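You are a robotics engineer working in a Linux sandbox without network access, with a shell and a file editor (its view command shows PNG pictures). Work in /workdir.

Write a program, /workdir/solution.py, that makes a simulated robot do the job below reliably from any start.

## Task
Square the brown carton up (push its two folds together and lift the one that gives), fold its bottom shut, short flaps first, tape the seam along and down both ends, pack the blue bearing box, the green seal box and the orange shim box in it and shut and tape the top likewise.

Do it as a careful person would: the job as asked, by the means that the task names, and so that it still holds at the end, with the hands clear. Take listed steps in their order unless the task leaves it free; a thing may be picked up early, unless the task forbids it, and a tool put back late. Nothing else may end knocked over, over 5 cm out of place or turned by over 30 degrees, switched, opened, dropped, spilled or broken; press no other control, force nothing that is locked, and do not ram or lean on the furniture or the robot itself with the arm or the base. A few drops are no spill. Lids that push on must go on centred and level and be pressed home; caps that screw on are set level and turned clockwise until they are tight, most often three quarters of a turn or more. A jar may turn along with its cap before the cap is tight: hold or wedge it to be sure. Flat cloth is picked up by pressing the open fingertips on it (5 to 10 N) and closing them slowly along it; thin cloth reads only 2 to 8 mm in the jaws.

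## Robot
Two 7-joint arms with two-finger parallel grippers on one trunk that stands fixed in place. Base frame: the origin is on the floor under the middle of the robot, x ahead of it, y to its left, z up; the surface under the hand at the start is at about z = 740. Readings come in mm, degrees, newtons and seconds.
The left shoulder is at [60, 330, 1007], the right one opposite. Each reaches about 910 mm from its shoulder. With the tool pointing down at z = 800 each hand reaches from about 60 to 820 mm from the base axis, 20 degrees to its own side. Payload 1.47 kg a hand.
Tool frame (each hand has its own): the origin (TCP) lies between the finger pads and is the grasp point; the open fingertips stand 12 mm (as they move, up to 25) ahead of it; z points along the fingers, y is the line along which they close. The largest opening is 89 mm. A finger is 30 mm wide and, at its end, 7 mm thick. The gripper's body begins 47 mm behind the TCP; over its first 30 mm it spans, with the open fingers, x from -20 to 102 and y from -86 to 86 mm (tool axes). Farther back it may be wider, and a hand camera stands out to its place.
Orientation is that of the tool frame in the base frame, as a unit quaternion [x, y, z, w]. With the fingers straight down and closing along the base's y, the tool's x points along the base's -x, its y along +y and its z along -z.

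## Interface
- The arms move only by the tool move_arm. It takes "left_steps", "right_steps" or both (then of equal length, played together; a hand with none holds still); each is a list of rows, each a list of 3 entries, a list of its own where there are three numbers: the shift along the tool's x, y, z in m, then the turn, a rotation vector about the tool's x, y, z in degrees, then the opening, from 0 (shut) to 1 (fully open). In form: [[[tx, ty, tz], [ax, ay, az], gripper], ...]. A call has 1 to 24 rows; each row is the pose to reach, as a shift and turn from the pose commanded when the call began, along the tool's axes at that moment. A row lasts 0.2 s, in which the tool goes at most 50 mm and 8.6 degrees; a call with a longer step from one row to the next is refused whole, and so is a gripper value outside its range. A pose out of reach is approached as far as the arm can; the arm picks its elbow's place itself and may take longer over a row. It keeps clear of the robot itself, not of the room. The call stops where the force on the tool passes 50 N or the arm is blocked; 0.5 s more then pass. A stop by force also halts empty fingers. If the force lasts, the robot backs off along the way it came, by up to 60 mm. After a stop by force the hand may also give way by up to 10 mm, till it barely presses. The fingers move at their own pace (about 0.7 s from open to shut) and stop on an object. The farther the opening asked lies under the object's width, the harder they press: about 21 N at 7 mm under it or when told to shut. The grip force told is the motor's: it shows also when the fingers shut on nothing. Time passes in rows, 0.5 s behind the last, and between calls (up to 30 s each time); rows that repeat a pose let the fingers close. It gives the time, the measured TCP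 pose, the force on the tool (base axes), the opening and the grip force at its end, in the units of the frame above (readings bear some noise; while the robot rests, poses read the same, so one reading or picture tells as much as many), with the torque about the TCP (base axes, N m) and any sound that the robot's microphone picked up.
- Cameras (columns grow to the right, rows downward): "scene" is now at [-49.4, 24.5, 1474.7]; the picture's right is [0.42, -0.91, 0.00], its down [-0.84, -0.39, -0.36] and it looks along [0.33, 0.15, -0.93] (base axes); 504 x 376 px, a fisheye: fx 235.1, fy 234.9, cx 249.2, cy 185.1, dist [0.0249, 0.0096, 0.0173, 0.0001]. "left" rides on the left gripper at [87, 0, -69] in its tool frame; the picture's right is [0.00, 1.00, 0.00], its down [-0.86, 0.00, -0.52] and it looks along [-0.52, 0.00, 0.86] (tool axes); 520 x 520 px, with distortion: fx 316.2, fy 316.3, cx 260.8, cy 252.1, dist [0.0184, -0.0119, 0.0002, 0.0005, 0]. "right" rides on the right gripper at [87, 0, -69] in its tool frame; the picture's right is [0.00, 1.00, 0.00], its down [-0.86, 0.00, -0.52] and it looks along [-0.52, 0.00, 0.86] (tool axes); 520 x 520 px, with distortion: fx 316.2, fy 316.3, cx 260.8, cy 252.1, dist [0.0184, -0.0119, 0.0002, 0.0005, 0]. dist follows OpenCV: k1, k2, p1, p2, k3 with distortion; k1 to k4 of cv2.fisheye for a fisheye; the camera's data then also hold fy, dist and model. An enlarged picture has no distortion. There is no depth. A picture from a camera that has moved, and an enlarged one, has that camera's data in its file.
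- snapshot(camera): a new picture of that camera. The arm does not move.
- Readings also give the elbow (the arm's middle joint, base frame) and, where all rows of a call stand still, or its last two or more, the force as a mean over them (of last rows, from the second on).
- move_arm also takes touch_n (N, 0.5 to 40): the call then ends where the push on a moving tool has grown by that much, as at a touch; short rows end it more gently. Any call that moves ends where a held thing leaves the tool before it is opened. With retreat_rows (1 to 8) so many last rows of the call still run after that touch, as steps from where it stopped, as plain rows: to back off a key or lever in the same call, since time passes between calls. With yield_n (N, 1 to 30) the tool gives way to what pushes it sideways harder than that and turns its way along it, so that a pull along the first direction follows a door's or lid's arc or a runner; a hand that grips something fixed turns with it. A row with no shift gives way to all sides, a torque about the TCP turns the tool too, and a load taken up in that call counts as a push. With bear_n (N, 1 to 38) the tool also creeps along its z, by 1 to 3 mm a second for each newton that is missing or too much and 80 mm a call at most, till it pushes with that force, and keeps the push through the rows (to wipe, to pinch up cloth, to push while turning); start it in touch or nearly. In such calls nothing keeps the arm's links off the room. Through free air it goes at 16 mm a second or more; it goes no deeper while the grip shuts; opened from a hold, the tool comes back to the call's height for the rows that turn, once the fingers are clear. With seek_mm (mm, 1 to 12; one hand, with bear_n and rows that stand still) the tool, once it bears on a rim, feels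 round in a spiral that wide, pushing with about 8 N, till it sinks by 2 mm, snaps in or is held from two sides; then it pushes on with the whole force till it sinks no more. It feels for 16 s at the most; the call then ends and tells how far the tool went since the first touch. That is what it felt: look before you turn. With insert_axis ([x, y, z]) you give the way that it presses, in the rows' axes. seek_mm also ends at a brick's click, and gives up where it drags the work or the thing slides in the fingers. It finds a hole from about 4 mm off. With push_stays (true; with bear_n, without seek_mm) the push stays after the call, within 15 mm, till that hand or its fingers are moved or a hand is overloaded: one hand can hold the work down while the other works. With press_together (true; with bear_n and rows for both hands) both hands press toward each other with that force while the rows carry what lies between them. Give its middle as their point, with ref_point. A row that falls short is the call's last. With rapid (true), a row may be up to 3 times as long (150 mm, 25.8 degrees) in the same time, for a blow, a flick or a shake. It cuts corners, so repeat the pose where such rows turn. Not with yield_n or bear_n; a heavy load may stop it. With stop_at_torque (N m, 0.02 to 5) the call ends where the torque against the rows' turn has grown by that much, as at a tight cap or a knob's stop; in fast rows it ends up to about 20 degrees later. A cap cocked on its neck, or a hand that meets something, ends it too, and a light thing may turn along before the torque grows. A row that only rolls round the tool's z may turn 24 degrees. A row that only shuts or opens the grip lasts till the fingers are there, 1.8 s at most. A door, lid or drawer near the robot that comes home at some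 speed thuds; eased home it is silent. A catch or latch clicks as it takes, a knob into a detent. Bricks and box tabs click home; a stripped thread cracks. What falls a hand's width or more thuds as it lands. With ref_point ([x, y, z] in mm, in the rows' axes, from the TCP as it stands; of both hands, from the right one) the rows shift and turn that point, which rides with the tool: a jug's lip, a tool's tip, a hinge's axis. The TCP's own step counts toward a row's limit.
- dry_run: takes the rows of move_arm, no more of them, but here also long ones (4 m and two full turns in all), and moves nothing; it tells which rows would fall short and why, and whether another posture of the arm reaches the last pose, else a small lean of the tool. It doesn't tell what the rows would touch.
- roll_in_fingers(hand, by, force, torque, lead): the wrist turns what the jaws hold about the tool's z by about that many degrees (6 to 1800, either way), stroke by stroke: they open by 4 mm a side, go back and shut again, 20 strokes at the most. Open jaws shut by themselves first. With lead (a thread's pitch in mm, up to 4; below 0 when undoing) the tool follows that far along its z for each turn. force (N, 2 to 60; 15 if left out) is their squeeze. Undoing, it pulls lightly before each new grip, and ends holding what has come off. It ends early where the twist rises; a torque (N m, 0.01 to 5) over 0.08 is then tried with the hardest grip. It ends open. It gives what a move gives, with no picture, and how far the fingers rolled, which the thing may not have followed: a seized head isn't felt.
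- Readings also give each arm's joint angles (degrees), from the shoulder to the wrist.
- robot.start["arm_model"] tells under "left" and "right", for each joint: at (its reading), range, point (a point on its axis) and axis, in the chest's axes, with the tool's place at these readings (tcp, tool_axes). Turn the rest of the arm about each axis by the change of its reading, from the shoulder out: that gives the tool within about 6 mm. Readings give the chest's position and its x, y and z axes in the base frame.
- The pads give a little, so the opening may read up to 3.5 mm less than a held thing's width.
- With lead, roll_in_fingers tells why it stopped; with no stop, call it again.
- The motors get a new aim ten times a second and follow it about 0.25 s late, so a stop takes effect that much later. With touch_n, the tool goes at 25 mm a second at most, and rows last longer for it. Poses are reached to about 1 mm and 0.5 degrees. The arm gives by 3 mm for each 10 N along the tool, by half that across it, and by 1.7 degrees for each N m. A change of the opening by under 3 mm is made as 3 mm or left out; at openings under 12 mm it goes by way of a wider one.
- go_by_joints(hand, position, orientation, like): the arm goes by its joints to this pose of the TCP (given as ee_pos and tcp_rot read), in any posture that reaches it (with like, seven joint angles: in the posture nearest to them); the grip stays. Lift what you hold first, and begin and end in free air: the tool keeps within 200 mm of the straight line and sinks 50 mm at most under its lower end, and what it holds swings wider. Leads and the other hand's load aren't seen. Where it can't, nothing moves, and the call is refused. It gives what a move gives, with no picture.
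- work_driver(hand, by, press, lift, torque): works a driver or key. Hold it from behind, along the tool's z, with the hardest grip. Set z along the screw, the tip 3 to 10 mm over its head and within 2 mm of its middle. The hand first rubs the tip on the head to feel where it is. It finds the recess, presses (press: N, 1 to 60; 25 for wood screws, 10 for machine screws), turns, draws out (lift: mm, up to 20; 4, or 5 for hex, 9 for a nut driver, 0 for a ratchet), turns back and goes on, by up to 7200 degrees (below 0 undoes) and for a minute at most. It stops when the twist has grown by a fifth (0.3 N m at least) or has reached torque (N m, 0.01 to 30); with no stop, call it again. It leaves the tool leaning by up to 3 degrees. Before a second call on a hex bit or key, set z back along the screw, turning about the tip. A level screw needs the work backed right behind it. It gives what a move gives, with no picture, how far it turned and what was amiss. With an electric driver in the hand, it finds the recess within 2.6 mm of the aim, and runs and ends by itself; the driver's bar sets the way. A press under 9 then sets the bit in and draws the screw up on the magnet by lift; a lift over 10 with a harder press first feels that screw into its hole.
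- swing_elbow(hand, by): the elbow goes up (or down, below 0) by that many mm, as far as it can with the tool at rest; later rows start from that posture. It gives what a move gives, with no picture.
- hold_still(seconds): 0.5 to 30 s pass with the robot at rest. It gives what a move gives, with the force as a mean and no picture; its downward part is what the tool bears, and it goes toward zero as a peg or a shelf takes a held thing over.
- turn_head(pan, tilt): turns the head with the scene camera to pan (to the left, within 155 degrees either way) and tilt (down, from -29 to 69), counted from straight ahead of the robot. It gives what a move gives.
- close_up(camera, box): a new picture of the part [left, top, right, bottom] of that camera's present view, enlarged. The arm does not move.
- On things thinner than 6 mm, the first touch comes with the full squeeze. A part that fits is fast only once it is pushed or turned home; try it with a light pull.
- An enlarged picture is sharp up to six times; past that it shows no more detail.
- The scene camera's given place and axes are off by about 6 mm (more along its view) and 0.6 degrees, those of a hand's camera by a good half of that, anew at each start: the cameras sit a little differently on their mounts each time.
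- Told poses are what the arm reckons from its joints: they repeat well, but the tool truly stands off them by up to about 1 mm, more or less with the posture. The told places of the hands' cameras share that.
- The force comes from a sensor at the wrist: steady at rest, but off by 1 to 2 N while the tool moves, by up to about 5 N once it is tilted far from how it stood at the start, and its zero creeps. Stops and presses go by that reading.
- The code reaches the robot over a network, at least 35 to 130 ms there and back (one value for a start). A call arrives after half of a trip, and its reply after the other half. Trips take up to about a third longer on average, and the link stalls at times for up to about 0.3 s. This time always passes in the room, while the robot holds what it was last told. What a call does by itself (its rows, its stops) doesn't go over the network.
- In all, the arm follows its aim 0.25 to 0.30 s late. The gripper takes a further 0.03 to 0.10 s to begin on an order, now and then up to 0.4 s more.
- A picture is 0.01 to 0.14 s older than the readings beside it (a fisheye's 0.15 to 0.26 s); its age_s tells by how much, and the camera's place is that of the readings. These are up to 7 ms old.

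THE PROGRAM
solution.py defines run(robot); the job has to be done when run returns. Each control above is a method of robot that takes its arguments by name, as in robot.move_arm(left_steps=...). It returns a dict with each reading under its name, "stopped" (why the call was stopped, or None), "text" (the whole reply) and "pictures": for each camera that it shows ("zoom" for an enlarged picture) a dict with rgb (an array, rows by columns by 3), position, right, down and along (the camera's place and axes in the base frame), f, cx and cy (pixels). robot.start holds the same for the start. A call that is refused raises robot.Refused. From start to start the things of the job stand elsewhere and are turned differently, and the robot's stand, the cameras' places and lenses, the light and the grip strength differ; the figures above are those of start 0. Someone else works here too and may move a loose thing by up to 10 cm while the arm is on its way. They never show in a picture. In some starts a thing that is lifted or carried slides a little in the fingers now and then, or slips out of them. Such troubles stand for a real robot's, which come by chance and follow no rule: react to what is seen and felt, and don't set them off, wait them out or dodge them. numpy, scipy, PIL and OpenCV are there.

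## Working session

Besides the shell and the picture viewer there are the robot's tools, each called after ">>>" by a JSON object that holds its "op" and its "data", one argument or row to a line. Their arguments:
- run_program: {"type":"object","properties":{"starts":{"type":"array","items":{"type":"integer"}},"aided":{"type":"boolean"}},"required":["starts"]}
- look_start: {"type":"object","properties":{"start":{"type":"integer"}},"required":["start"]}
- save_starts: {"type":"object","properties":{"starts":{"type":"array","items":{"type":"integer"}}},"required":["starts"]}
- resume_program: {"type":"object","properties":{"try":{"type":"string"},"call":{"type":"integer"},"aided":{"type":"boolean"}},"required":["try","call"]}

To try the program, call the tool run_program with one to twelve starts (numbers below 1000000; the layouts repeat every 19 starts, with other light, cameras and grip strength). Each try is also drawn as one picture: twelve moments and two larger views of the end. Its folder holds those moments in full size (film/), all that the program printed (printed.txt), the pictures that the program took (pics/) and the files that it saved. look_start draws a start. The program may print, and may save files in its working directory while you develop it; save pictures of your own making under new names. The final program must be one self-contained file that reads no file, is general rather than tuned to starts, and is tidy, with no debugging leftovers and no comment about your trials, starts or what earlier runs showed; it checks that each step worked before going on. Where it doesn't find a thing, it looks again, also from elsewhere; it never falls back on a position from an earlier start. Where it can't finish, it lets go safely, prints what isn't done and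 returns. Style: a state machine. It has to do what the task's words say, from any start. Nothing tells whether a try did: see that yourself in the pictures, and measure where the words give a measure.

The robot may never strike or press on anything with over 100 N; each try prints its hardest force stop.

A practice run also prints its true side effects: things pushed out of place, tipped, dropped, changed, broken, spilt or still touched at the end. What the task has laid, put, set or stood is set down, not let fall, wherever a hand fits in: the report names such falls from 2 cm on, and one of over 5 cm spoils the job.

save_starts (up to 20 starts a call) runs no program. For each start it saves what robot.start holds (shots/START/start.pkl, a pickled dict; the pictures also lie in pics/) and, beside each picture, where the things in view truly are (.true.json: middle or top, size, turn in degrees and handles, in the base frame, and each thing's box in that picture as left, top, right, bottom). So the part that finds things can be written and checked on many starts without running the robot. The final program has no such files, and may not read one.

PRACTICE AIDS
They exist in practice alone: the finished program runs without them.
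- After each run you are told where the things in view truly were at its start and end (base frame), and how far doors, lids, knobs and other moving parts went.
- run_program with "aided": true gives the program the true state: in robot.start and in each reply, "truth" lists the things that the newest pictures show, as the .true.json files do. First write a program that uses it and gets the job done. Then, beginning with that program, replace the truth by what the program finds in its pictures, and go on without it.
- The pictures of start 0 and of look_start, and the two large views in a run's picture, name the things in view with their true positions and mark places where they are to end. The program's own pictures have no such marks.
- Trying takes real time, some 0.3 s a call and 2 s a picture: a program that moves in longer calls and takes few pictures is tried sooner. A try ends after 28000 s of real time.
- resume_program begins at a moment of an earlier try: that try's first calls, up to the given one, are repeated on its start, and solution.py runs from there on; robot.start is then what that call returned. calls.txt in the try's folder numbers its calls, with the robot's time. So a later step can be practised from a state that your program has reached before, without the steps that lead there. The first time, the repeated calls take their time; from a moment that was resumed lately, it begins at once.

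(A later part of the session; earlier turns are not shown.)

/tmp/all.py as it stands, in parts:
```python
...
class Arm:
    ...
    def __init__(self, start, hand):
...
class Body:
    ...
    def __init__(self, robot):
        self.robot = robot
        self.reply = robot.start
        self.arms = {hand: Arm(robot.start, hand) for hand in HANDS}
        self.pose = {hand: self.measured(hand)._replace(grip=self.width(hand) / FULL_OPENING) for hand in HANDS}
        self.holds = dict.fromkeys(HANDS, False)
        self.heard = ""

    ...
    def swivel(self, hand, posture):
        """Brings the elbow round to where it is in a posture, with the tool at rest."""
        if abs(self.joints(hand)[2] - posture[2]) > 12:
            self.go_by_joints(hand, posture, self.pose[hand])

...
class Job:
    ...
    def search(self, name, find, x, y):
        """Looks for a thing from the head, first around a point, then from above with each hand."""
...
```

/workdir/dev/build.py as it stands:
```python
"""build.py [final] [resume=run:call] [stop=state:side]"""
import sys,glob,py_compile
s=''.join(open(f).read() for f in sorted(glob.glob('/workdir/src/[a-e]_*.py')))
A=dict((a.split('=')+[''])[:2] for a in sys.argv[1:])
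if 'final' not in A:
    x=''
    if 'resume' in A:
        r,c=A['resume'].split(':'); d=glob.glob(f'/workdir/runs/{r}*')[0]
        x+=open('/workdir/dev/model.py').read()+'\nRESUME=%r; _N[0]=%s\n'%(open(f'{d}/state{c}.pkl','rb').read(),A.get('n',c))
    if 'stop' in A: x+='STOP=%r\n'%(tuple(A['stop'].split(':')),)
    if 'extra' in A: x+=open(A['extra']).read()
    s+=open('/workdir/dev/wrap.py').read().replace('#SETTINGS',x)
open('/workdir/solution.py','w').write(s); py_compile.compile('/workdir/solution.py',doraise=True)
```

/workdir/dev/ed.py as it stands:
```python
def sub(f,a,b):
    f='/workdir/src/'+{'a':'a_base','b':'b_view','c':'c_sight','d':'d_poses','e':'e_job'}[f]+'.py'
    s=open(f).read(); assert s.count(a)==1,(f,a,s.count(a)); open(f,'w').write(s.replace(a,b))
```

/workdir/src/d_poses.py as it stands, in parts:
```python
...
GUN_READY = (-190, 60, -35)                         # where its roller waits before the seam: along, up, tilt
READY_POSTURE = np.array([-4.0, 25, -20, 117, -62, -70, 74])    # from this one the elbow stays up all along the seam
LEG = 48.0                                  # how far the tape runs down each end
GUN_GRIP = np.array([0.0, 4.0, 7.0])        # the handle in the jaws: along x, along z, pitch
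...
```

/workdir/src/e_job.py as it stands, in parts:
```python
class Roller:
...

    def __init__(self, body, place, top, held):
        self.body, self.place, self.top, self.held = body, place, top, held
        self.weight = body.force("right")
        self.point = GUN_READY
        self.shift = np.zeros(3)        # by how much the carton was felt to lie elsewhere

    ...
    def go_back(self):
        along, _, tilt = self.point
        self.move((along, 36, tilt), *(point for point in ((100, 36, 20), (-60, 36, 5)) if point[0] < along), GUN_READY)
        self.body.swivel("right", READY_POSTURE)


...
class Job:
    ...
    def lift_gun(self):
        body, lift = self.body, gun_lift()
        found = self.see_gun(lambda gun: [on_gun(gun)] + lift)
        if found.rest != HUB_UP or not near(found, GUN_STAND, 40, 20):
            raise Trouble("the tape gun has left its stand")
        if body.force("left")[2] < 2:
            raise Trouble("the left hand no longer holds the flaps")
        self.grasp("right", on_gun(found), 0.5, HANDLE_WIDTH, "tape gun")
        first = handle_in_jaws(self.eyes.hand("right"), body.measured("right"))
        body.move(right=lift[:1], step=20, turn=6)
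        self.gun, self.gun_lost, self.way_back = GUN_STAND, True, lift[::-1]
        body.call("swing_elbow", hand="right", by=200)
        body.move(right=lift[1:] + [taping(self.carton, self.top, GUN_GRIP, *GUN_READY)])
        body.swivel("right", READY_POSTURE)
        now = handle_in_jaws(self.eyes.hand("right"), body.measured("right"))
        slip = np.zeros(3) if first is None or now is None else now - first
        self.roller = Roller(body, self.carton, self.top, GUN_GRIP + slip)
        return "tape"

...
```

```bash
cd /workdir; ls -d runs/05[6-9]* runs/06* | tr '\n' ' '; echo; ls runs/064_start199; for d in runs/05[5-9]_*; do [ -f $d/log.txt ] && { grep -B4 "STATE tape" $d/log.txt | grep -E "^[0-9]+ +(go|mo) r|STATE" | cut -c1-110; }; done | head -60
```

```text
runs/056_start3 runs/056_start6 runs/057_start6 runs/058_start3 runs/059_start57 runs/059_start59 runs/059_start61 runs/059_start62 runs/059_start64 runs/059_start66 runs/059_start68 runs/059_start70 runs/059_start72 runs/059_start73 runs/060_start61 runs/061_start61 runs/062_start0 runs/062_start1 runs/062_start10 runs/062_start12 runs/062_start2 runs/062_start3 runs/062_start4 runs/062_start5 runs/062_start6 runs/062_start8 runs/063_start190 runs/063_start191 runs/063_start192 runs/063_start193 runs/063_start194 runs/063_start195 runs/063_start196 runs/063_start197 runs/063_start198 runs/063_start199 runs/064_start199 
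calls.txt
film
film.png
printed.txt
solution.py
139     mo r(590,-508,865) F(0,0,-4) w22 q(-43,38,30,143,11,-67,70)   
140     mo r(646,-308,1106) F(0,0,-4) w22 q(-43,20,24,119,-69,-57,70)   
141     go r(646,-310,1105) F(0,0,-4) w22 q(-5,20,-19,117,-65,-68,78)   
142 STATE tape bottom 295.4
373     mo r(645,-310,1031) F(0,0,-4) w22 q(-48,31,31,124,-64,-57,53)   
375     go r(653,-317,1025) F(0,0,-4) w22 q(-26,28,6,120,-64,-63,63)   
376     go r(645,-311,1031) F(0,0,-4) w22 q(-6,28,-17,122,-58,-73,66)   
377 STATE tape top 784.9
137     mo r(589,-508,864) F(0,0,-4) w22 q(-44,38,32,143,11,-67,70)   
138     mo r(643,-306,1105) F(1,0,-4) w22 q(-44,20,26,120,-70,-57,70)   
139     go r(645,-306,1106) F(1,0,-5) w22 q(-5,20,-18,117,-66,-67,78)   
140 STATE tape bottom 304.3
366     mo r(644,-309,1032) F(0,0,-4) w22 q(-50,31,33,125,-64,-56,52)   
368     go r(653,-316,1024) F(0,0,-5) w22 q(-27,28,7,121,-63,-63,63)   
369     go r(644,-310,1032) F(0,0,-5) w22 q(-6,28,-17,121,-59,-73,66)   
370 STATE tape top 834.5
112     mo r(588,-508,864) F(1,-1,-3) w22 q(-44,38,31,143,12,-66,70)   
113     mo r(646,-307,1105) F(0,-2,-3) w22 q(-44,20,26,119,-70,-56,70)   
114     go r(645,-307,1105) F(0,-2,-3) w22 q(-5,20,-19,117,-65,-68,78)   
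115 STATE tape bottom 241.0
150     mo r(588,-508,864) F(-3,2,-6) w22 q(-45,38,32,143,11,-67,69)   
151     mo r(645,-307,1106) F(-1,-2,-4) w22 q(-45,21,27,119,-70,-56,71)   
152     go r(645,-307,1106) F(-1,-1,-4) w22 q(-5,19,-18,117,-66,-67,78)   
153 STATE tape bottom 299.9
384     mo r(643,-309,1031) F(0,-2,-4) w22 q(-50,31,33,125,-65,-56,53)   
386     go r(653,-316,1024) F(0,-1,-4) w22 q(-28,28,7,121,-64,-63,63)   
387     go r(644,-310,1031) F(0,-1,-4) w22 q(-1,29,-23,122,-57,-75,68)   
388 STATE tape top 779.8
126     mo r(588,-509,865) F(0,0,-5) w22 q(-43,38,31,143,12,-67,70)   
127     mo r(645,-312,1106) F(1,-1,-4) w22 q(-44,20,25,119,-70,-57,70)   
128     go r(644,-311,1106) F(0,0,-4) w22 q(-5,20,-19,117,-66,-68,78)   
129 STATE tape bottom 259.9
357     mo r(646,-310,1030) F(0,0,-4) w22 q(-46,31,29,124,-65,-58,54)   
359     go r(653,-316,1026) F(0,0,-5) w22 q(-24,28,4,120,-64,-64,64)   
360     go r(646,-311,1031) F(1,0,-5) w22 q(-6,29,-17,121,-59,-73,67)   
361 STATE tape top 729.6
124     mo r(590,-507,864) F(0,1,-4) w22 q(-44,38,32,143,11,-67,70)   
125     mo r(644,-311,1105) F(0,1,-5) w22 q(-45,20,26,120,-70,-57,70)   
126     go r(645,-310,1106) F(0,1,-5) w22 q(-5,20,-19,117,-66,-67,78)   
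127 STATE tape bottom 265.8
354     mo r(646,-310,1033) F(0,0,-4) w22 q(-49,31,32,124,-65,-56,53)   
356     go r(653,-317,1024) F(0,0,-5) w22 q(-27,28,6,120,-64,-63,64)   
357     go r(646,-309,1032) F(0,0,-5) w22 q(0,30,-24,120,-57,-76,68)   
358 STATE tape top 744.6
125     mo r(589,-508,863) F(-1,-2,-5) w25 q(-45,38,32,143,12,-66,69)   
126     mo r(646,-307,1105) F(-2,-2,-3) w22 q(-47,21,29,119,-71,-56,70)   
127     go r(646,-306,1106) F(-2,-2,-3) w22 q(-5,20,-18,117,-66,-67,78)   
128 STATE tape bottom 260.6
178     mo r(647,-304,1105) F(-2,-2,-3) w22 q(-58,24,43,120,-72,-51,67)   
180     go r(656,-312,1062) F(-2,-2,-3) w22 q(-31,25,12,118,-67,-60,70)   
181     go r(647,-306,1106) F(-2,-2,-4) w22 q(-4,20,-19,117,-66,-67,78)   
182 STATE tape bottom 357.2
435     mo r(589,-508,864) F(0,-2,-5) w22 q(-49,40,38,142,13,-67,65)   
436     mo r(643,-310,1030) F(-2,-2,-4) w22 q(-46,30,29,125,-63,-58,53)   
437     go r(643,-310,1032) F(-2,-2,-4) w22 q(-5,28,-17,122,-58,-73,66)   
438 STATE tape top 873.3
151     mo r(589,-508,864) F(0,0,-4) w22 q(-43,38,30,143,11,-67,71)   
152     mo r(647,-311,1106) F(-1,0,-4) w22 q(-43,20,24,118,-70,-57,71)   
153     go r(647,-312,1105) F(0,0,-4) w22 q(-5,20,-19,117,-66,-68,78)   
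154 STATE tape bottom 306.9
```

```bash
cd /workdir; cp -r src /tmp/src_064; cat > /tmp/e.py <<'E'
exec(open('dev/ed.py').read())
sub('d','''READY_POSTURE = np.array([-4.0, 25, -20, 117, -62, -70, 74])    # from this one the elbow stays up all along the seam
''','''# From these postures the right wrist stays clear of its stop, and the elbow up, all along the seam.
READY_POSTURE = {"bottom": np.array([7.0, 22, -32, 117, -63, -71, 80]),
                 "top": np.array([-4.0, 25, -20, 117, -62, -70, 74])}
''')
sub('e','''    def __init__(self, body, place, top, held):
        self.body, self.place, self.top, self.held = body, place, top, held
''','''    def __init__(self, body, place, top, held, posture):
        self.body, self.place, self.top, self.held, self.posture = body, place, top, held, posture
''')
sub('e','''        self.body.swivel("right", READY_POSTURE)
''','''        self.body.swivel("right", self.posture)
''')
sub('e','''        body.swivel("right", READY_POSTURE)
''','''        body.swivel("right", READY_POSTURE[self.side])
''')
sub('e','''GUN_GRIP + slip)''','''GUN_GRIP + slip, READY_POSTURE[self.side])''')
E
python3 /tmp/e.py; python3 dev/build.py stop=turn_upright:bottom; cat dev/ed.py; cat runs/063_start199/printed.txt | head -20
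```

```text
def sub(f,a,b):
    f='/workdir/src/'+{'a':'a_base','b':'b_view','c':'c_sight','d':'d_poses','e':'e_job'}[f]+'.py'
    s=open(f).read(); assert s.count(a)==1,(f,a,s.count(a)); open(f,'w').write(s.replace(a,b))
lift_gun: what the right hand held has slipped out
tape: a pose was out of reach
Done: the carton is packed and taped.
```

>>> {"op": "run_program", "data": {
  "starts": [199,61,10,14,17],
  "aided": true
}}

```text
start 199: the program ran to its end; ended at 367 s after 183 calls; force stops 0; side effects: none; picture: runs/065_start199/film.png
truly, at the start (base frame, mm): brown carton middle [456.0, -63.0, 742.0], turned -10.0 degrees; blue bearing box middle [387.0, 248.0, 758.0], turned -105.0 degrees; brown carton inside top [449.0, -104.0, 818.0], turned -10.0 degrees; green seal box middle [553.0, 281.0, 750.0], turned 39.0 degrees; orange shim box middle [668.0, 219.0, 752.0], turned 30.0 degrees; brown carton left bottom flap middle [407.0, -138.0, 748.0], turned to 0.0 degrees (shut 90.0, open 0.0); brown carton front bottom flap middle [441.0, -148.0, 742.0], turned to 0.0 degrees (shut 90.0, open 0.0); brown carton left wall middle [421.0, -57.0, 748.0], turned to 2.0 degrees (shut 90.0, open 0.0); brown carton back bottom flap middle [589.0, -173.0, 751.0], turned to 0.0 degrees (shut 90.0, open 0.0); brown carton back wall middle [604.0, -88.0, 751.0], turned to 178.0 degrees (shut 90.0, open 0.0); brown carton left top flap middle [435.0, 24.0, 748.0], turned to 0.0 degrees (shut 90.0, open 0.0); brown carton front top flap middle [470.0, 22.0, 742.0], turned to 0.0 degrees (shut 90.0, open 0.0); brown carton back top flap middle [618.0, -3.0, 751.0], turned to 0.0 degrees (shut 90.0, open 0.0); carton leaflet middle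 [865.0, -95.0, 873.0], turned -90.0 degrees
truly, at the end (base frame, mm): brown carton middle [437.0, -76.0, 864.0], turned -55.0 degrees; blue bearing box middle [387.0, 248.0, 758.0], turned -105.0 degrees; brown carton inside top [500.0, -32.0, 906.0], turned -55.0 degrees; green seal box middle [553.0, 281.0, 750.0], turned 39.0 degrees; orange shim box middle [668.0, 219.0, 752.0], turned 30.0 degrees; brown carton right bottom flap middle [542.0, -93.0, 908.0], turned to 90.1 degrees (shut 90.0, open 0.0); brown carton right wall middle [564.0, -124.0, 864.0], turned to 89.8 degrees (shut 90.0, open 0.0); brown carton left bottom flap middle [458.0, 28.0, 908.0], turned to 90.2 degrees (shut 90.0, open 0.0); brown carton left wall middle [436.0, 59.0, 864.0], turned to 89.8 degrees (shut 90.0, open 0.0); brown carton front bottom flap middle [468.0, -55.0, 912.0], turned to 90.2 degrees (shut 90.0, open 0.0); brown carton back bottom flap middle [532.0, -11.0, 912.0], turned to 90.3 degrees (shut 90.0, open 0.0); brown carton right top flap middle [564.0, -124.0, 782.0], turned to -0.0 degrees (shut 90.0, open 0.0); brown carton left top flap middle [436.0, 59.0, 782.0], turned to 0.3 degrees (shut 90.0, open 0.0); brown carton back wall middle [563.0, 11.0, 864.0], turned to 90.2 degrees (shut 90.0, open 0.0); brown carton front top flap middle [437.0, -76.0, 778.0], turned to 0.4 degrees (shut 90.0, open 0.0); brown carton back top flap middle [563.0, 11.0, 778.0], turned to 0.9 degrees (shut 90.0, open 0.0)
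truly, parts that move: brown carton left bottom flap turns from 90 (shut) to 0 (open) degrees: 0 at the start, 0 to 148.7 on the way, 90.2 at the end; brown carton front bottom flap turns from 90 (shut) to 0 (open) degrees: 0 at the start, 0 to 90.3 on the way, 90.2 at the end; brown carton left wall turns from 90 (shut) to 0 (open) degrees: 2 at the start, 2 to 134.5 on the way, 89.8 at the end; brown carton back bottom flap turns from 90 (shut) to 0 (open) degrees: 0 at the start, 0 to 90.3 on the way, 90.3 at the end; brown carton back wall turns from 90 (shut) to 0 (open) degrees: 178 at the start, 45.5 to 178 on the way, 90.2 at the end; brown carton left top flap turns from 90 (shut) to 0 (open) degrees: 0 at the start, 0 to 0.4 on the way, 0.3 at the end; brown carton front top flap turns from 90 (shut) to 0 (open) degrees: 0 at the start, 0 to 0.7 on the way, 0.4 at the end; brown carton back top flap turns from 90 (shut) to 0 (open) degrees: 0 at the start, 0 to 1 on the way, 0.9 at the end
Done: the carton is packed and taped.

start 61: the program ran to its end; ended at 337 s after 163 calls; force stops 0; side effects: none; picture: runs/065_start61/film.png
truly, at the start (base frame, mm): brown carton middle [544.0, 38.0, 742.0], turned -91.0 degrees; blue bearing box middle [386.0, 246.0, 758.0], turned -25.0 degrees; brown carton inside top [502.0, 39.0, 818.0], turned -91.0 degrees; green seal box middle [575.0, 293.0, 750.0], turned 99.0 degrees; orange shim box middle [679.0, 225.0, 752.0], turned -179.0 degrees; brown carton back bottom flap middle [454.0, -110.0, 751.0], turned to 0.0 degrees (shut 90.0, open 0.0); brown carton back wall middle [541.0, -112.0, 751.0], turned to 178.0 degrees (shut 90.0, open 0.0); brown carton front bottom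 flap middle [458.0, 40.0, 742.0], turned to 0.0 degrees (shut 90.0, open 0.0); brown carton left bottom flap middle [462.0, 75.0, 748.0], turned to 0.0 degrees (shut 90.0, open 0.0); brown carton left wall middle [545.0, 73.0, 748.0], turned to 2.0 degrees (shut 90.0, open 0.0); brown carton back top flap middle [627.0, -114.0, 751.0], turned to 0.0 degrees (shut 90.0, open 0.0); brown carton front top flap middle [630.0, 36.0, 742.0], turned to 0.0 degrees (shut 90.0, open 0.0); red tape gun middle [542.0, -341.0, 769.0], turned 6.0 degrees; brown carton left top flap middle [627.0, 71.0, 748.0], turned to 0.0 degrees (shut 90.0, open 0.0)
truly, at the end (base frame, mm): brown carton middle [437.0, -76.0, 864.0], turned -55.0 degrees; blue bearing box middle [386.0, 246.0, 758.0], turned -25.0 degrees; brown carton inside top [499.0, -31.0, 906.0], turned -55.0 degrees; green seal box middle [575.0, 293.0, 750.0], turned 99.0 degrees; orange shim box middle [679.0, 225.0, 752.0], turned -179.0 degrees; brown carton right bottom flap middle [543.0, -92.0, 907.0], turned to 91.3 degrees (shut 90.0, open 0.0); brown carton right wall middle [564.0, -123.0, 864.0], turned to 89.3 degrees (shut 90.0, open 0.0); brown carton left bottom flap middle [457.0, 28.0, 908.0], turned to 90.6 degrees (shut 90.0, open 0.0); brown carton left wall middle [436.0, 60.0, 864.0], turned to 89.3 degrees (shut 90.0, open 0.0); brown carton front bottom flap middle [468.0, -54.0, 912.0], turned to 90.3 degrees (shut 90.0, open 0.0); brown carton back bottom flap middle [532.0, -10.0, 912.0], turned to 90.3 degrees (shut 90.0, open 0.0); brown carton right top flap middle [564.0, -124.0, 782.0], turned to -0.0 degrees (shut 90.0, open 0.0); brown carton left top flap middle [436.0, 60.0,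 782.0], turned to 0.0 degrees (shut 90.0, open 0.0); brown carton back wall middle [563.0, 12.0, 864.0], turned to 90.7 degrees (shut 90.0, open 0.0); brown carton front top flap middle [437.0, -76.0, 778.0], turned to 0.1 degrees (shut 90.0, open 0.0); carton leaflet middle [859.0, -158.0, 873.0], turned -96.0 degrees
truly, parts that move: brown carton back bottom flap turns from 90 (shut) to 0 (open) degrees: 0 at the start, 0 to 90.4 on the way, 90.3 at the end; brown carton back wall turns from 90 (shut) to 0 (open) degrees: 178 at the start, 45.2 to 178 on the way, 90.7 at the end; brown carton front bottom flap turns from 90 (shut) to 0 (open) degrees: 0 at the start, 0 to 90.4 on the way, 90.3 at the end; brown carton left bottom flap turns from 90 (shut) to 0 (open) degrees: 0 at the start, 0 to 149.2 on the way, 90.6 at the end; brown carton left wall turns from 90 (shut) to 0 (open) degrees: 2 at the start, 2 to 134.8 on the way, 89.3 at the end; brown carton back top flap turns from 90 (shut) to 0 (open) degrees: 0 at the start, 0 to 1.6 on the way, 1 at the end; brown carton front top flap turns from 90 (shut) to 0 (open) degrees: 0 at the start, -0.4 to 0.6 on the way, 0.1 at the end; brown carton left top flap turns from 90 (shut) to 0 (open) degrees: 0 at the start, 0 to 0 on the way, 0 at the end
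Done: the carton is packed and taped.

start 10: the program ran to its end; ended at 365 s after 182 calls; force stops 0; side effects: none; picture: runs/065_start10/film.png
truly, at the start (base frame, mm): blue bearing box middle [468.0, 260.0, 758.0], turned -16.0 degrees; brown carton inside top [625.0, 14.0, 818.0], turned -175.0 degrees; green seal box middle [560.0, 262.0, 750.0], turned -2.0 degrees; orange shim box middle [446.0, 172.0, 752.0], turned -180.0 degrees; brown carton back top flap middle [487.0, -127.0, 751.0], turned to 0.0 degrees (shut 90.0, open 0.0); brown carton right top flap middle [452.0, -126.0, 744.0], turned to -0.0 degrees (shut 90.0, open 0.0); brown carton back wall middle [480.0, -41.0, 751.0], turned to 178.0 degrees (shut 90.0, open 0.0); brown carton right wall middle [444.0, -44.0, 744.0], turned to 2.0 degrees (shut 90.0, open 0.0); brown carton right bottom flap middle [438.0, 39.0, 744.0], turned to -0.0 degrees (shut 90.0, open 0.0); brown carton back bottom flap middle [472.0, 45.0, 751.0], turned to 0.0 degrees (shut 90.0, open 0.0); brown carton front top flap middle [636.0, -114.0, 742.0], turned to 0.0 degrees (shut 90.0, open 0.0); brown carton left top flap middle [671.0, -107.0, 748.0], turned to 0.0 degrees (shut 90.0, open 0.0); brown carton left wall middle [664.0, -25.0, 748.0], turned to 2.0 degrees (shut 90.0, open 0.0); brown carton front bottom flap middle [622.0, 58.0, 742.0], turned to 0.0 degrees (shut 90.0, open 0.0); brown carton left bottom flap middle [657.0, 57.0, 748.0], turned to 0.0 degrees (shut 90.0, open 0.0); red tape gun middle [564.0, -451.0, 769.0], turned 10.0 degrees
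truly, at the end (base frame, mm): brown carton middle [428.0, -71.0, 864.0], turned -58.0 degrees; blue bearing box middle [468.0, 260.0, 758.0], turned -16.0 degrees; brown carton inside top [493.0, -30.0, 906.0], turned -58.0 degrees; green seal box middle [560.0, 262.0, 750.0], turned -2.0 degrees; orange shim box middle [529.0, 351.0, 752.0], turned -180.0 degrees; brown carton right bottom flap middle [533.0, -93.0, 908.0], turned to 90.7 degrees (shut 90.0, open 0.0); brown carton right wall middle [553.0, -125.0, 864.0], turned to 89.6 degrees (shut 90.0, open 0.0); brown carton left bottom flap middle [454.0, 32.0, 908.0], turned to 90.6 degrees (shut 90.0, open 0.0); brown carton left wall middle [434.0, 64.0, 864.0], turned to 89.6 degrees (shut 90.0, open 0.0); brown carton front bottom flap middle [461.0, -51.0, 912.0], turned to 90.3 degrees (shut 90.0, open 0.0); brown carton back bottom flap middle [526.0, -10.0, 912.0], turned to 90.3 degrees (shut 90.0, open 0.0); brown carton right top flap middle [553.0, -125.0, 782.0], turned to -0.0 degrees (shut 90.0, open 0.0); brown carton left top flap middle [434.0, 64.0, 782.0], turned to 0.0 degrees (shut 90.0, open 0.0); brown carton back wall middle [559.0, 10.0, 864.0], turned to 90.4 degrees (shut 90.0, open 0.0); brown carton front top flap middle [428.0, -71.0, 778.0], turned to 0.1 degrees (shut 90.0, open 0.0); brown carton back top flap middle [558.0, 10.0, 778.0], turned to 1.3 degrees (shut 90.0, open 0.0)
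truly, parts that move: brown carton back top flap turns from 90 (shut) to 0 (open) degrees: 0 at the start, 0 to 1.9 on the way, 1.3 at the end; brown carton right top flap turns from 90 (shut) to 0 (open) degrees: -0 at the start, -0.2 to -0 on the way, -0 at the end; brown carton back wall turns from 90 (shut) to 0 (open) degrees: 178 at the start, 45.7 to 178 on the way, 90.4 at the end; brown carton right wall turns from 90 (shut) to 0 (open) degrees: 2 at the start, 2 to 134.3 on the way, 89.6 at the end; brown carton right bottom flap turns from 90 (shut) to 0 (open) degrees: -0 at the start, -0.2 to 149.6 on the way, 90.7 at the end; brown carton back bottom flap turns from 90 (shut) to 0 (open) degrees: 0 at the start, 0 to 90.4 on the way, 90.3 at the end; brown carton front top flap turns from 90 (shut) to 0 (open) degrees: 0 at the start, 0 to 0.8 on the way, 0.1 at the end; brown carton left top flap turns from 90 (shut) to 0 (open) degrees: 0 at the start, 0 to 0 on the way, 0 at the end
Done: the carton is packed and taped.

start 14: the program ran to its end; ended at 348 s after 173 calls; force stops 0; side effects: none; picture: runs/065_start14/film.png
truly, at the start (base frame, mm): brown carton middle [520.0, -17.0, 742.0], turned -88.0 degrees; blue bearing box middle [411.0, 273.0, 758.0], turned 81.0 degrees; brown carton inside top [478.0, -19.0, 818.0], turned -88.0 degrees; green seal box middle [598.0, 271.0, 750.0], turned 84.0 degrees; orange shim box middle [378.0, 175.0, 752.0], turned 175.0 degrees; brown carton back wall middle [526.0, -167.0, 751.0], turned to 178.0 degrees (shut 90.0, open 0.0); brown carton back top flap middle [612.0, -164.0, 751.0], turned to 0.0 degrees (shut 90.0, open 0.0); brown carton back bottom flap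 middle [440.0, -171.0, 751.0], turned to 0.0 degrees (shut 90.0, open 0.0); brown carton front top flap middle [606.0, -14.0, 742.0], turned to 0.0 degrees (shut 90.0, open 0.0); brown carton left wall middle [518.0, 18.0, 748.0], turned to 2.0 degrees (shut 90.0, open 0.0); brown carton front bottom flap middle [433.0, -21.0, 742.0], turned to 0.0 degrees (shut 90.0, open 0.0); brown carton left top flap middle [601.0, 21.0, 748.0], turned to 0.0 degrees (shut 90.0, open 0.0); brown carton left bottom flap middle [436.0, 14.0, 748.0], turned to 0.0 degrees (shut 90.0, open 0.0); carton leaflet middle [822.0, -24.0, 873.0], turned -75.0 degrees; red tape gun middle [534.0, -492.0, 769.0], turned 1.0 degrees
truly, at the end (base frame, mm): brown carton middle [430.0, -73.0, 864.0], turned -57.0 degrees; blue bearing box middle [411.0, 273.0, 758.0], turned 81.0 degrees; brown carton inside top [494.0, -31.0, 906.0], turned -57.0 degrees; green seal box middle [598.0, 271.0, 750.0], turned 84.0 degrees; orange shim box middle [510.0, 350.0, 752.0], turned -180.0 degrees; brown carton right bottom flap middle [534.0, -93.0, 908.0], turned to 90.6 degrees (shut 90.0, open 0.0); brown carton right wall middle [555.0, -125.0, 864.0], turned to 89.6 degrees (shut 90.0, open 0.0); brown carton left bottom flap middle [454.0, 30.0, 908.0], turned to 90.0 degrees (shut 90.0, open 0.0); brown carton left wall middle [434.0, 62.0, 864.0], turned to 89.6 degrees (shut 90.0, open 0.0); brown carton front bottom flap middle [462.0, -52.0, 912.0], turned to 90.2 degrees (shut 90.0, open 0.0); brown carton back bottom flap middle [527.0, -11.0, 912.0], turned to 90.3 degrees (shut 90.0, open 0.0); brown carton right top flap middle [555.0, -126.0, 782.0], turned to -0.0 degrees (shut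 90.0, open 0.0); brown carton left top flap middle [434.0, 62.0, 782.0], turned to 0.0 degrees (shut 90.0, open 0.0); brown carton back wall middle [559.0, 10.0, 864.0], turned to 90.4 degrees (shut 90.0, open 0.0); brown carton front top flap middle [430.0, -73.0, 778.0], turned to 0.1 degrees (shut 90.0, open 0.0); brown carton back top flap middle [558.0, 9.0, 778.0], turned to 1.3 degrees (shut 90.0, open 0.0)
truly, parts that move: brown carton back wall turns from 90 (shut) to 0 (open) degrees: 178 at the start, 45.6 to 178 on the way, 90.4 at the end; brown carton back top flap turns from 90 (shut) to 0 (open) degrees: 0 at the start, 0 to 1.8 on the way, 1.3 at the end; brown carton back bottom flap turns from 90 (shut) to 0 (open) degrees: 0 at the start, 0 to 90.3 on the way, 90.3 at the end; brown carton front top flap turns from 90 (shut) to 0 (open) degrees: 0 at the start, -0.1 to 0.7 on the way, 0.1 at the end; brown carton left wall turns from 90 (shut) to 0 (open) degrees: 2 at the start, 2 to 134.4 on the way, 89.6 at the end; brown carton front bottom flap turns from 90 (shut) to 0 (open) degrees: 0 at the start, 0 to 90.3 on the way, 90.2 at the end; brown carton left top flap turns from 90 (shut) to 0 (open) degrees: 0 at the start, 0 to 0 on the way, 0 at the end; brown carton left bottom flap turns from 90 (shut) to 0 (open) degrees: 0 at the start, 0 to 147.9 on the way, 90 at the end
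Done: the carton is packed and taped.

start 17: the program ran to its end; ended at 374 s after 187 calls; force stops 0; side effects: none; picture: runs/065_start17/film.png
truly, at the start (base frame, mm): brown carton middle [602.0, -97.0, 742.0], turned -73.0 degrees; blue bearing box middle [409.0, 40.0, 758.0], turned 16.0 degrees; brown carton inside top [562.0, -109.0, 818.0], turned -73.0 degrees; green seal box middle [515.0, 238.0, 750.0], turned -113.0 degrees; orange shim box middle [510.0, 135.0, 752.0], turned -170.0 degrees; brown carton back bottom flap middle [562.0, -266.0, 751.0], turned to 0.0 degrees (shut 90.0, open 0.0); brown carton front bottom flap middle [519.0, -122.0, 742.0], turned to 0.0 degrees (shut 90.0, open 0.0); brown carton back wall middle [645.0, -241.0, 751.0], turned to 178.0 degrees (shut 90.0, open 0.0); brown carton left bottom flap middle [513.0, -87.0, 748.0], turned to 0.0 degrees (shut 90.0, open 0.0); brown carton left wall middle [592.0, -64.0, 748.0], turned to 2.0 degrees (shut 90.0, open 0.0); brown carton back top flap middle [728.0, -216.0, 751.0], turned to 0.0 degrees (shut 90.0, open 0.0); red tape gun middle [628.0, -457.0, 769.0], turned 0.0 degrees; brown carton front top flap middle [685.0, -72.0, 742.0], turned to 0.0 degrees (shut 90.0, open 0.0); brown carton left top flap middle [671.0, -40.0, 748.0], turned to 0.0 degrees (shut 90.0, open 0.0)
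truly, at the end (base frame, mm): brown carton middle [428.0, -70.0, 864.0], turned -57.0 degrees; blue bearing box middle [590.0, 320.0, 758.0], turned 0.0 degrees; brown carton inside top [493.0, -29.0, 906.0], turned -57.0 degrees; green seal box middle [515.0, 238.0, 750.0], turned -113.0 degrees; orange shim box middle [630.0, 220.0, 752.0], turned -180.0 degrees; brown carton right bottom flap middle [534.0, -91.0, 908.0], turned to 90.2 degrees (shut 90.0, open 0.0); brown carton right wall middle [554.0, -123.0, 864.0], turned to 89.4 degrees (shut 90.0, open 0.0); brown carton left bottom flap middle [453.0, 33.0, 906.0], turned to 93.3 degrees (shut 90.0, open 0.0); brown carton left wall middle [433.0, 65.0, 864.0], turned to 89.4 degrees (shut 90.0, open 0.0); brown carton front bottom flap middle [461.0, -49.0, 912.0], turned to 90.2 degrees (shut 90.0, open 0.0); brown carton back bottom flap middle [526.0, -9.0, 912.0], turned to 90.3 degrees (shut 90.0, open 0.0); brown carton right top flap middle [554.0, -123.0, 782.0], turned to -0.0 degrees (shut 90.0, open 0.0); brown carton left top flap middle [433.0, 65.0, 782.0], turned to 0.0 degrees (shut 90.0, open 0.0); brown carton back wall middle [559.0, 12.0, 864.0], turned to 90.6 degrees (shut 90.0, open 0.0); brown carton front top flap middle [428.0, -70.0, 778.0], turned to -0.1 degrees (shut 90.0, open 0.0); brown carton back top flap middle [558.0, 11.0, 778.0], turned to 1.3 degrees (shut 90.0, open 0.0)
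truly, parts that move: brown carton back bottom flap turns from 90 (shut) to 0 (open) degrees: 0 at the start, 0 to 90.4 on the way, 90.3 at the end; brown carton front bottom flap turns from 90 (shut) to 0 (open) degrees: 0 at the start, 0 to 90.4 on the way, 90.2 at the end; brown carton back wall turns from 90 (shut) to 0 (open) degrees: 178 at the start, 45.3 to 178 on the way, 90.6 at the end; brown carton left bottom flap turns from 90 (shut) to 0 (open) degrees: 0 at the start, 0 to 153.7 on the way, 93.3 at the end; brown carton left wall turns from 90 (shut) to 0 (open) degrees: 2 at the start, 2 to 134.7 on the way, 89.4 at the end; brown carton back top flap turns from 90 (shut) to 0 (open) degrees: 0 at the start, -0.1 to 1.9 on the way, 1.3 at the end; brown carton front top flap turns from 90 (shut) to 0 (open) degrees: 0 at the start, -0.4 to 0.9 on the way, -0.1 at the end; brown carton left top flap turns from 90 (shut) to 0 (open) degrees: 0 at the start, 0 to 0 on the way, 0 at the end
Done: the carton is packed and taped.
```

```bash
cd /workdir; cat > /tmp/q.py <<'E'
import sys,glob,re,numpy as np
for d in sorted(glob.glob(f'/workdir/runs/{sys.argv[1]}_*')):
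    on=False;Q=[];J=[]
    for l in open(d+'/log.txt'):
        if 'jaws' in l: J.append(l.split('jaws')[1].strip())
        if 'STATE' in l:
            if on:
                Q=np.array(Q); n=len(Q)//2
                print(d[-8:],side,Q[0].tolist(),'q6min',Q[:n,5].min(),Q[n:,5].min(),'q1max',Q[:,0].max(),'q3',Q[:,2].min(),Q[:,2].max(),'q4max',Q[:,3].max(),J[-2:])
            on='STATE tape' in l; Q=[]; side=l.split()[3]
        m=re.search(r' r\(.*? q\(([^)]*)\)',l)
        if on and m: Q.append([int(x) for x in m[1].split(',')])
        if 'TROUBLE' in l: print(l.strip())
E
python3 /tmp/q.py 065; python3 /tmp/q.py 059
```

```text
_start10 bottom [6, 33, -24, 129, -50, -80, 64] q6min -80 -81 q1max 67 q3 -25 26 q4max 154 ['[-26.9  -7.2   7.2]', '[-28.   -6.4   7.5]']
_start14 bottom [5, 33, -23, 128, -50, -81, 64] q6min -81 -82 q1max 66 q3 -26 27 q4max 155 ['[-27.6  -7.7   6.7]', '[-27.7  -7.2   6.9]']
_start17 bottom [6, 33, -25, 128, -51, -80, 65] q6min -80 -83 q1max 64 q3 -26 29 q4max 155 ['[-31.1  -7.4   7.2]', '[-33.8  -6.5   8. ]']
start199 bottom [6, 32, -25, 127, -54, -79, 67] q6min -79 -80 q1max 85 q3 -26 33 q4max 154 ['[-25.8  -7.    6.8]', '[-30.6  -5.8   9.3]']
_start61 bottom [6, 34, -24, 128, -50, -81, 64] q6min -81 -81 q1max 67 q3 -25 24 q4max 155 ['[-27.4  -7.2   6.6]', '[-27.4  -6.7   6.8]']
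_start57 bottom [-4, 31, -14, 129, -53, -76, 62] q6min -76 -85 q1max 59 q3 -14 41 q4max 154 ['[-14.4 -10.2   2.9]', '[-18.   -8.9   3.9]']
278 TROUBLE what the left hand held has slipped out
298 TROUBLE what the left hand held has slipped out
_start57 top [-4, 44, -12, 126, -49, -83, 55] q6min -83 -81 q1max 75 q3 -13 13 q4max 156 ['[-15.1 -10.4   2.9]', '[-18.2  -9.2   3.7]']
_start59 bottom [-4, 30, -14, 128, -54, -76, 62] q6min -76 -83 q1max 94 q3 -14 40 q4max 154 ['[-23.3  -8.6   6. ]', '[-29.9  -6.5   7.5]']
239 TROUBLE what the left hand held has slipped out
274 TROUBLE what the left hand held has slipped out
_start59 top [-4, 44, -12, 126, -48, -83, 54] q6min -83 -81 q1max 75 q3 -13 13 q4max 156 ['[-26.2  -7.3   6.6]', '[-30.8  -5.7   7.6]']
_start61 bottom [-3, 31, -13, 129, -51, -77, 60] q6min -77 -84 q1max 60 q3 -13 36 q4max 154 ['[-26.6  -6.8   6.9]', '[-27.5  -6.2   7. ]']
205 TROUBLE what the left hand held has slipped out
220 TROUBLE a finger touched down beside the blue box
233 TROUBLE a finger touched down beside the blue box
246 TROUBLE a finger touched down beside the blue box
259 TROUBLE a finger touched down beside the blue box
272 TROUBLE a finger touched down beside the blue box
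285 TROUBLE a finger touched down beside the blue box
44 TROUBLE the fingers did not close on the blue box
_start62 bottom [-3, 32, -13, 129, -51, -77, 60] q6min -77 -85 q1max 60 q3 -13 38 q4max 155 ['[-26.8  -8.4   6.5]', '[-26.9  -7.5   6.8]']
254 TROUBLE what the left hand held has slipped out
288 TROUBLE what the left hand held has slipped out
_start62 top [1, 44, -17, 126, -47, -85, 56] q6min -85 -79 q1max 79 q3 -18 8 q4max 156 ['[-26.7  -7.    6.7]', '[-30.7  -5.9   7.4]']
_start64 bottom [-3, 31, -13, 130, -51, -77, 60] q6min -77 -85 q1max 59 q3 -13 38 q4max 155 ['[-28.7  -7.    6.8]', '[-28.   -6.5   6.9]']
227 TROUBLE what the left hand held has slipped out
261 TROUBLE what the left hand held has slipped out
_start64 top [-4, 45, -12, 126, -47, -84, 53] q6min -84 -82 q1max 75 q3 -13 13 q4max 156 ['[-27.   -7.7   6.9]', '[-27.7  -7.3   6.8]']
_start66 bottom [-4, 31, -13, 129, -52, -77, 61] q6min -77 -85 q1max 60 q3 -13 38 q4max 155 ['[-26.7  -7.6   7.3]', '[-29.4  -6.3   7.8]']
223 TROUBLE what the left hand held has slipped out
279 TROUBLE what the left hand held has slipped out
_start66 top [1, 45, -18, 125, -47, -86, 57] q6min -86 -79 q1max 80 q3 -19 7 q4max 156 ['[-27.   -6.7   7.1]', '[-29.4  -5.5   7.5]']
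132 TROUBLE the tape does not take hold
_start68 bottom [3, 41, -9, 131, -34, -84, 48] q6min -85 -71 q1max 5 q3 -12 22 q4max 142 ['[-24.7  -7.3   6.3]', '[ 35.3 -29.7   1.7]']
_start68 bottom [-4, 31, -14, 127, -55, -75, 63] q6min -75 -84 q1max 85 q3 -14 43 q4max 154 ['[-26.6  -7.1   6.1]', '[-29.7  -6.7   8.6]']
285 TROUBLE what the left hand held has slipped out
305 TROUBLE what the left hand held has slipped out
339 TROUBLE the fingers did not close on the green box
_start68 top [-4, 42, -13, 126, -51, -81, 55] q6min -82 -82 q1max 73 q3 -13 16 q4max 156 ['[-26.7  -7.1   6.1]', '[-30.4  -7.    8.9]']
_start70 bottom [-4, 31, -14, 126, -57, -75, 64] q6min -75 -85 q1max 110 q3 -30 45 q4max 154 ['[-29.8  -6.7   6.8]', '[-34.4  -6.1   9.7]']
259 TROUBLE what the left hand held has slipped out
311 TROUBLE what the left hand held has slipped out
_start72 bottom [-3, 29, -14, 133, -53, -78, 60] q6min -78 -85 q1max 64 q3 -14 44 q4max 158 ['[-26.   -7.6   6.5]', '[-28.1  -6.5   7.4]']
224 TROUBLE what the left hand held has slipped out
242 TROUBLE what the left hand held has slipped out
_start72 top [-5, 41, -12, 131, -49, -84, 52] q6min -85 -84 q1max 75 q3 -14 18 q4max 159 ['[-23.5  -9.3   5.9]', '[-29.6  -7.4   7. ]']
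_start73 bottom [-4, 31, -13, 129, -52, -77, 61] q6min -77 -86 q1max 59 q3 -13 39 q4max 155 ['[-28.6  -7.8   6.9]', '[-28.8  -7.2   7.2]']
217 TROUBLE what the left hand held has slipped out
252 TROUBLE what the left hand held has slipped out
_start73 top [-4, 44, -12, 126, -48, -83, 54] q6min -83 -81 q1max 75 q3 -13 12 q4max 156 ['[-28.4  -8.    6.9]', '[-30.3  -7.    7.6]']
```

```bash
cd /workdir; awk '/STATE tape/{p=1} /STATE check_tape/{p=0} p' runs/065_start199/log.txt | grep " r(" | cut -c1-120 | tail -32; echo; awk '/STATE tape/{p=1} /STATE check_tape/{p=0} p' runs/065_start17/log.txt | grep " r(" | cut -c1-120 | tail -14
```

```text
143     mo r(581,-201,1088) F(1,0,0) w22 q(17,4,-24,142,-49,-57,46)   
144     mo r(561,-166,1101) F(1,0,-2) w22 q(21,-4,-19,148,-38,-50,29)   
145     mo r(561,-166,1100) F(1,0,1) w22 q(21,-4,-19,148,-38,-50,29)   
146     mo r(526,-104,1109) F(1,0,3) w22 q(26,-10,-4,154,-10,-45,2)   rip, rip
147     mo r(498,-58,1110) F(2,0,3) w22 q(28,-11,8,154,10,-45,-14)   rip, rip
150     mo r(498,-55,1110) F(1,-1,5) w22 q(28,-11,9,154,11,-45,-14)   
151     mo r(473,-13,1110) F(1,0,3) w22 q(30,-8,20,151,30,-47,-30)   rip
152     mo r(447,33,1107) F(1,0,4) w22 q(34,-2,29,144,47,-52,-47)   rip
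153     mo r(414,90,1096) F(0,0,4) w22 q(41,10,33,133,59,-63,-69)   rip
154     mo r(389,134,1079) F(1,0,2) w22 q(52,21,30,123,62,-72,-84)   rip
155     mo r(370,169,1053) F(1,0,0) w22 q(59,31,28,114,62,-79,-96)   rip
156     mo r(369,170,1052) F(0,1,4) w22 q(59,31,28,114,62,-79,-96)   
159     mo r(365,177,1047) F(1,0,2) w22 q(60,33,27,112,62,-80,-98)   
160     mo r(359,186,1043) F(1,0,2) w23 q(62,35,27,110,62,-80,-100)   
161     mo r(355,192,1043) F(-1,4,2) w22 q(62,36,27,109,62,-80,-99)   
162     mo r(354,194,1040) F(-1,3,-2) w22 q(85,33,-1,110,71,-69,-93)   
163     mo r(354,197,1024) F(0,1,-5) w22 q(85,35,-1,109,70,-70,-91)   rip
164     mo r(359,187,1023) F(-1,3,-5) w22 q(85,34,-1,112,69,-70,-90)   
165     mo r(360,185,1023) F(-2,4,-4) w22 q(85,34,-1,113,69,-70,-89)   
166     mo r(360,184,1023) F(-2,5,-5) w22 q(84,33,-1,113,69,-70,-88)   
167     mo r(360,183,1023) F(-2,5,-4) w22 q(84,33,-1,113,69,-70,-88)   
168     mo r(361,182,1003) F(-2,5,-4) w23 q(84,36,-1,114,68,-71,-85)   rip, rip
169     mo r(362,181,984) F(-2,5,-4) w23 q(84,38,-1,114,66,-72,-82)   
170     mo r(388,135,1028) F(-2,4,-4) w23 q(77,23,0,128,60,-66,-60)   snap
171     mo r(362,181,1039) F(1,0,-5) w22 q(81,28,2,116,68,-67,-70)   
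173     mo r(646,-313,1110) F(1,0,-5) w22 q(89,-63,-83,134,-17,-9,-12)   
175     go r(594,-364,1356) F(1,0,-5) w22 q(47,-20,-57,126,-40,-40,34)   
176     go r(646,-313,1110) F(1,0,-5) w22 q(4,22,-31,114,-68,-70,84)   
177     mo r(579,-524,825) F(0,0,-4) w22 q(-4,37,-16,143,0,-60,104)   
178     mo r(582,-526,774) F(1,0,-1) w22 q(-50,36,30,108,-15,40,106)   
179     mo r(582,-527,771) F(0,0,0) w45 q(-50,36,30,108,-15,41,106)   
180     mo r(579,-534,987) F(1,0,0) w45 q(-55,19,36,94,-4,70,101)   

169     mo r(353,195,1043) F(0,0,-3) w22 q(63,35,26,110,62,-80,-98)   
170     mo r(351,198,1027) F(0,0,-4) w22 q(64,38,25,109,60,-81,-96)   
171     mo r(354,191,1026) F(-3,4,-3) w22 q(62,36,26,112,60,-81,-94)   rip
172     mo r(355,190,1026) F(-3,5,-3) w22 q(62,36,26,112,59,-80,-94)   
173     mo r(355,189,1005) F(-3,4,-3) w22 q(63,39,25,112,58,-82,-91)   rip
174     mo r(356,188,987) F(-3,5,-3) w22 q(63,41,24,113,57,-83,-89)   rip
175     mo r(383,141,1030) F(-2,3,-4) w22 q(52,27,29,126,55,-76,-67)   snap
176     mo r(362,179,1036) F(0,-1,-3) w22 q(58,32,29,116,59,-77,-74)   
179     mo r(644,-312,1108) F(-1,-1,-3) w22 q(16,25,-45,116,-62,-75,84)   
180     go r(645,-311,1107) F(0,-1,-4) w22 q(4,21,-30,116,-65,-70,81)   
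181     mo r(581,-525,826) F(0,-1,-3) w22 q(-5,37,-16,142,0,-60,104)   
182     mo r(584,-527,774) F(-1,-1,-1) w22 q(-50,36,29,108,-14,40,105)   
183     mo r(584,-527,774) F(0,-1,1) w45 q(-49,36,29,108,-14,40,106)   
184     mo r(580,-533,988) F(0,-1,0) w45 q(-54,18,35,95,-3,69,101)   
```

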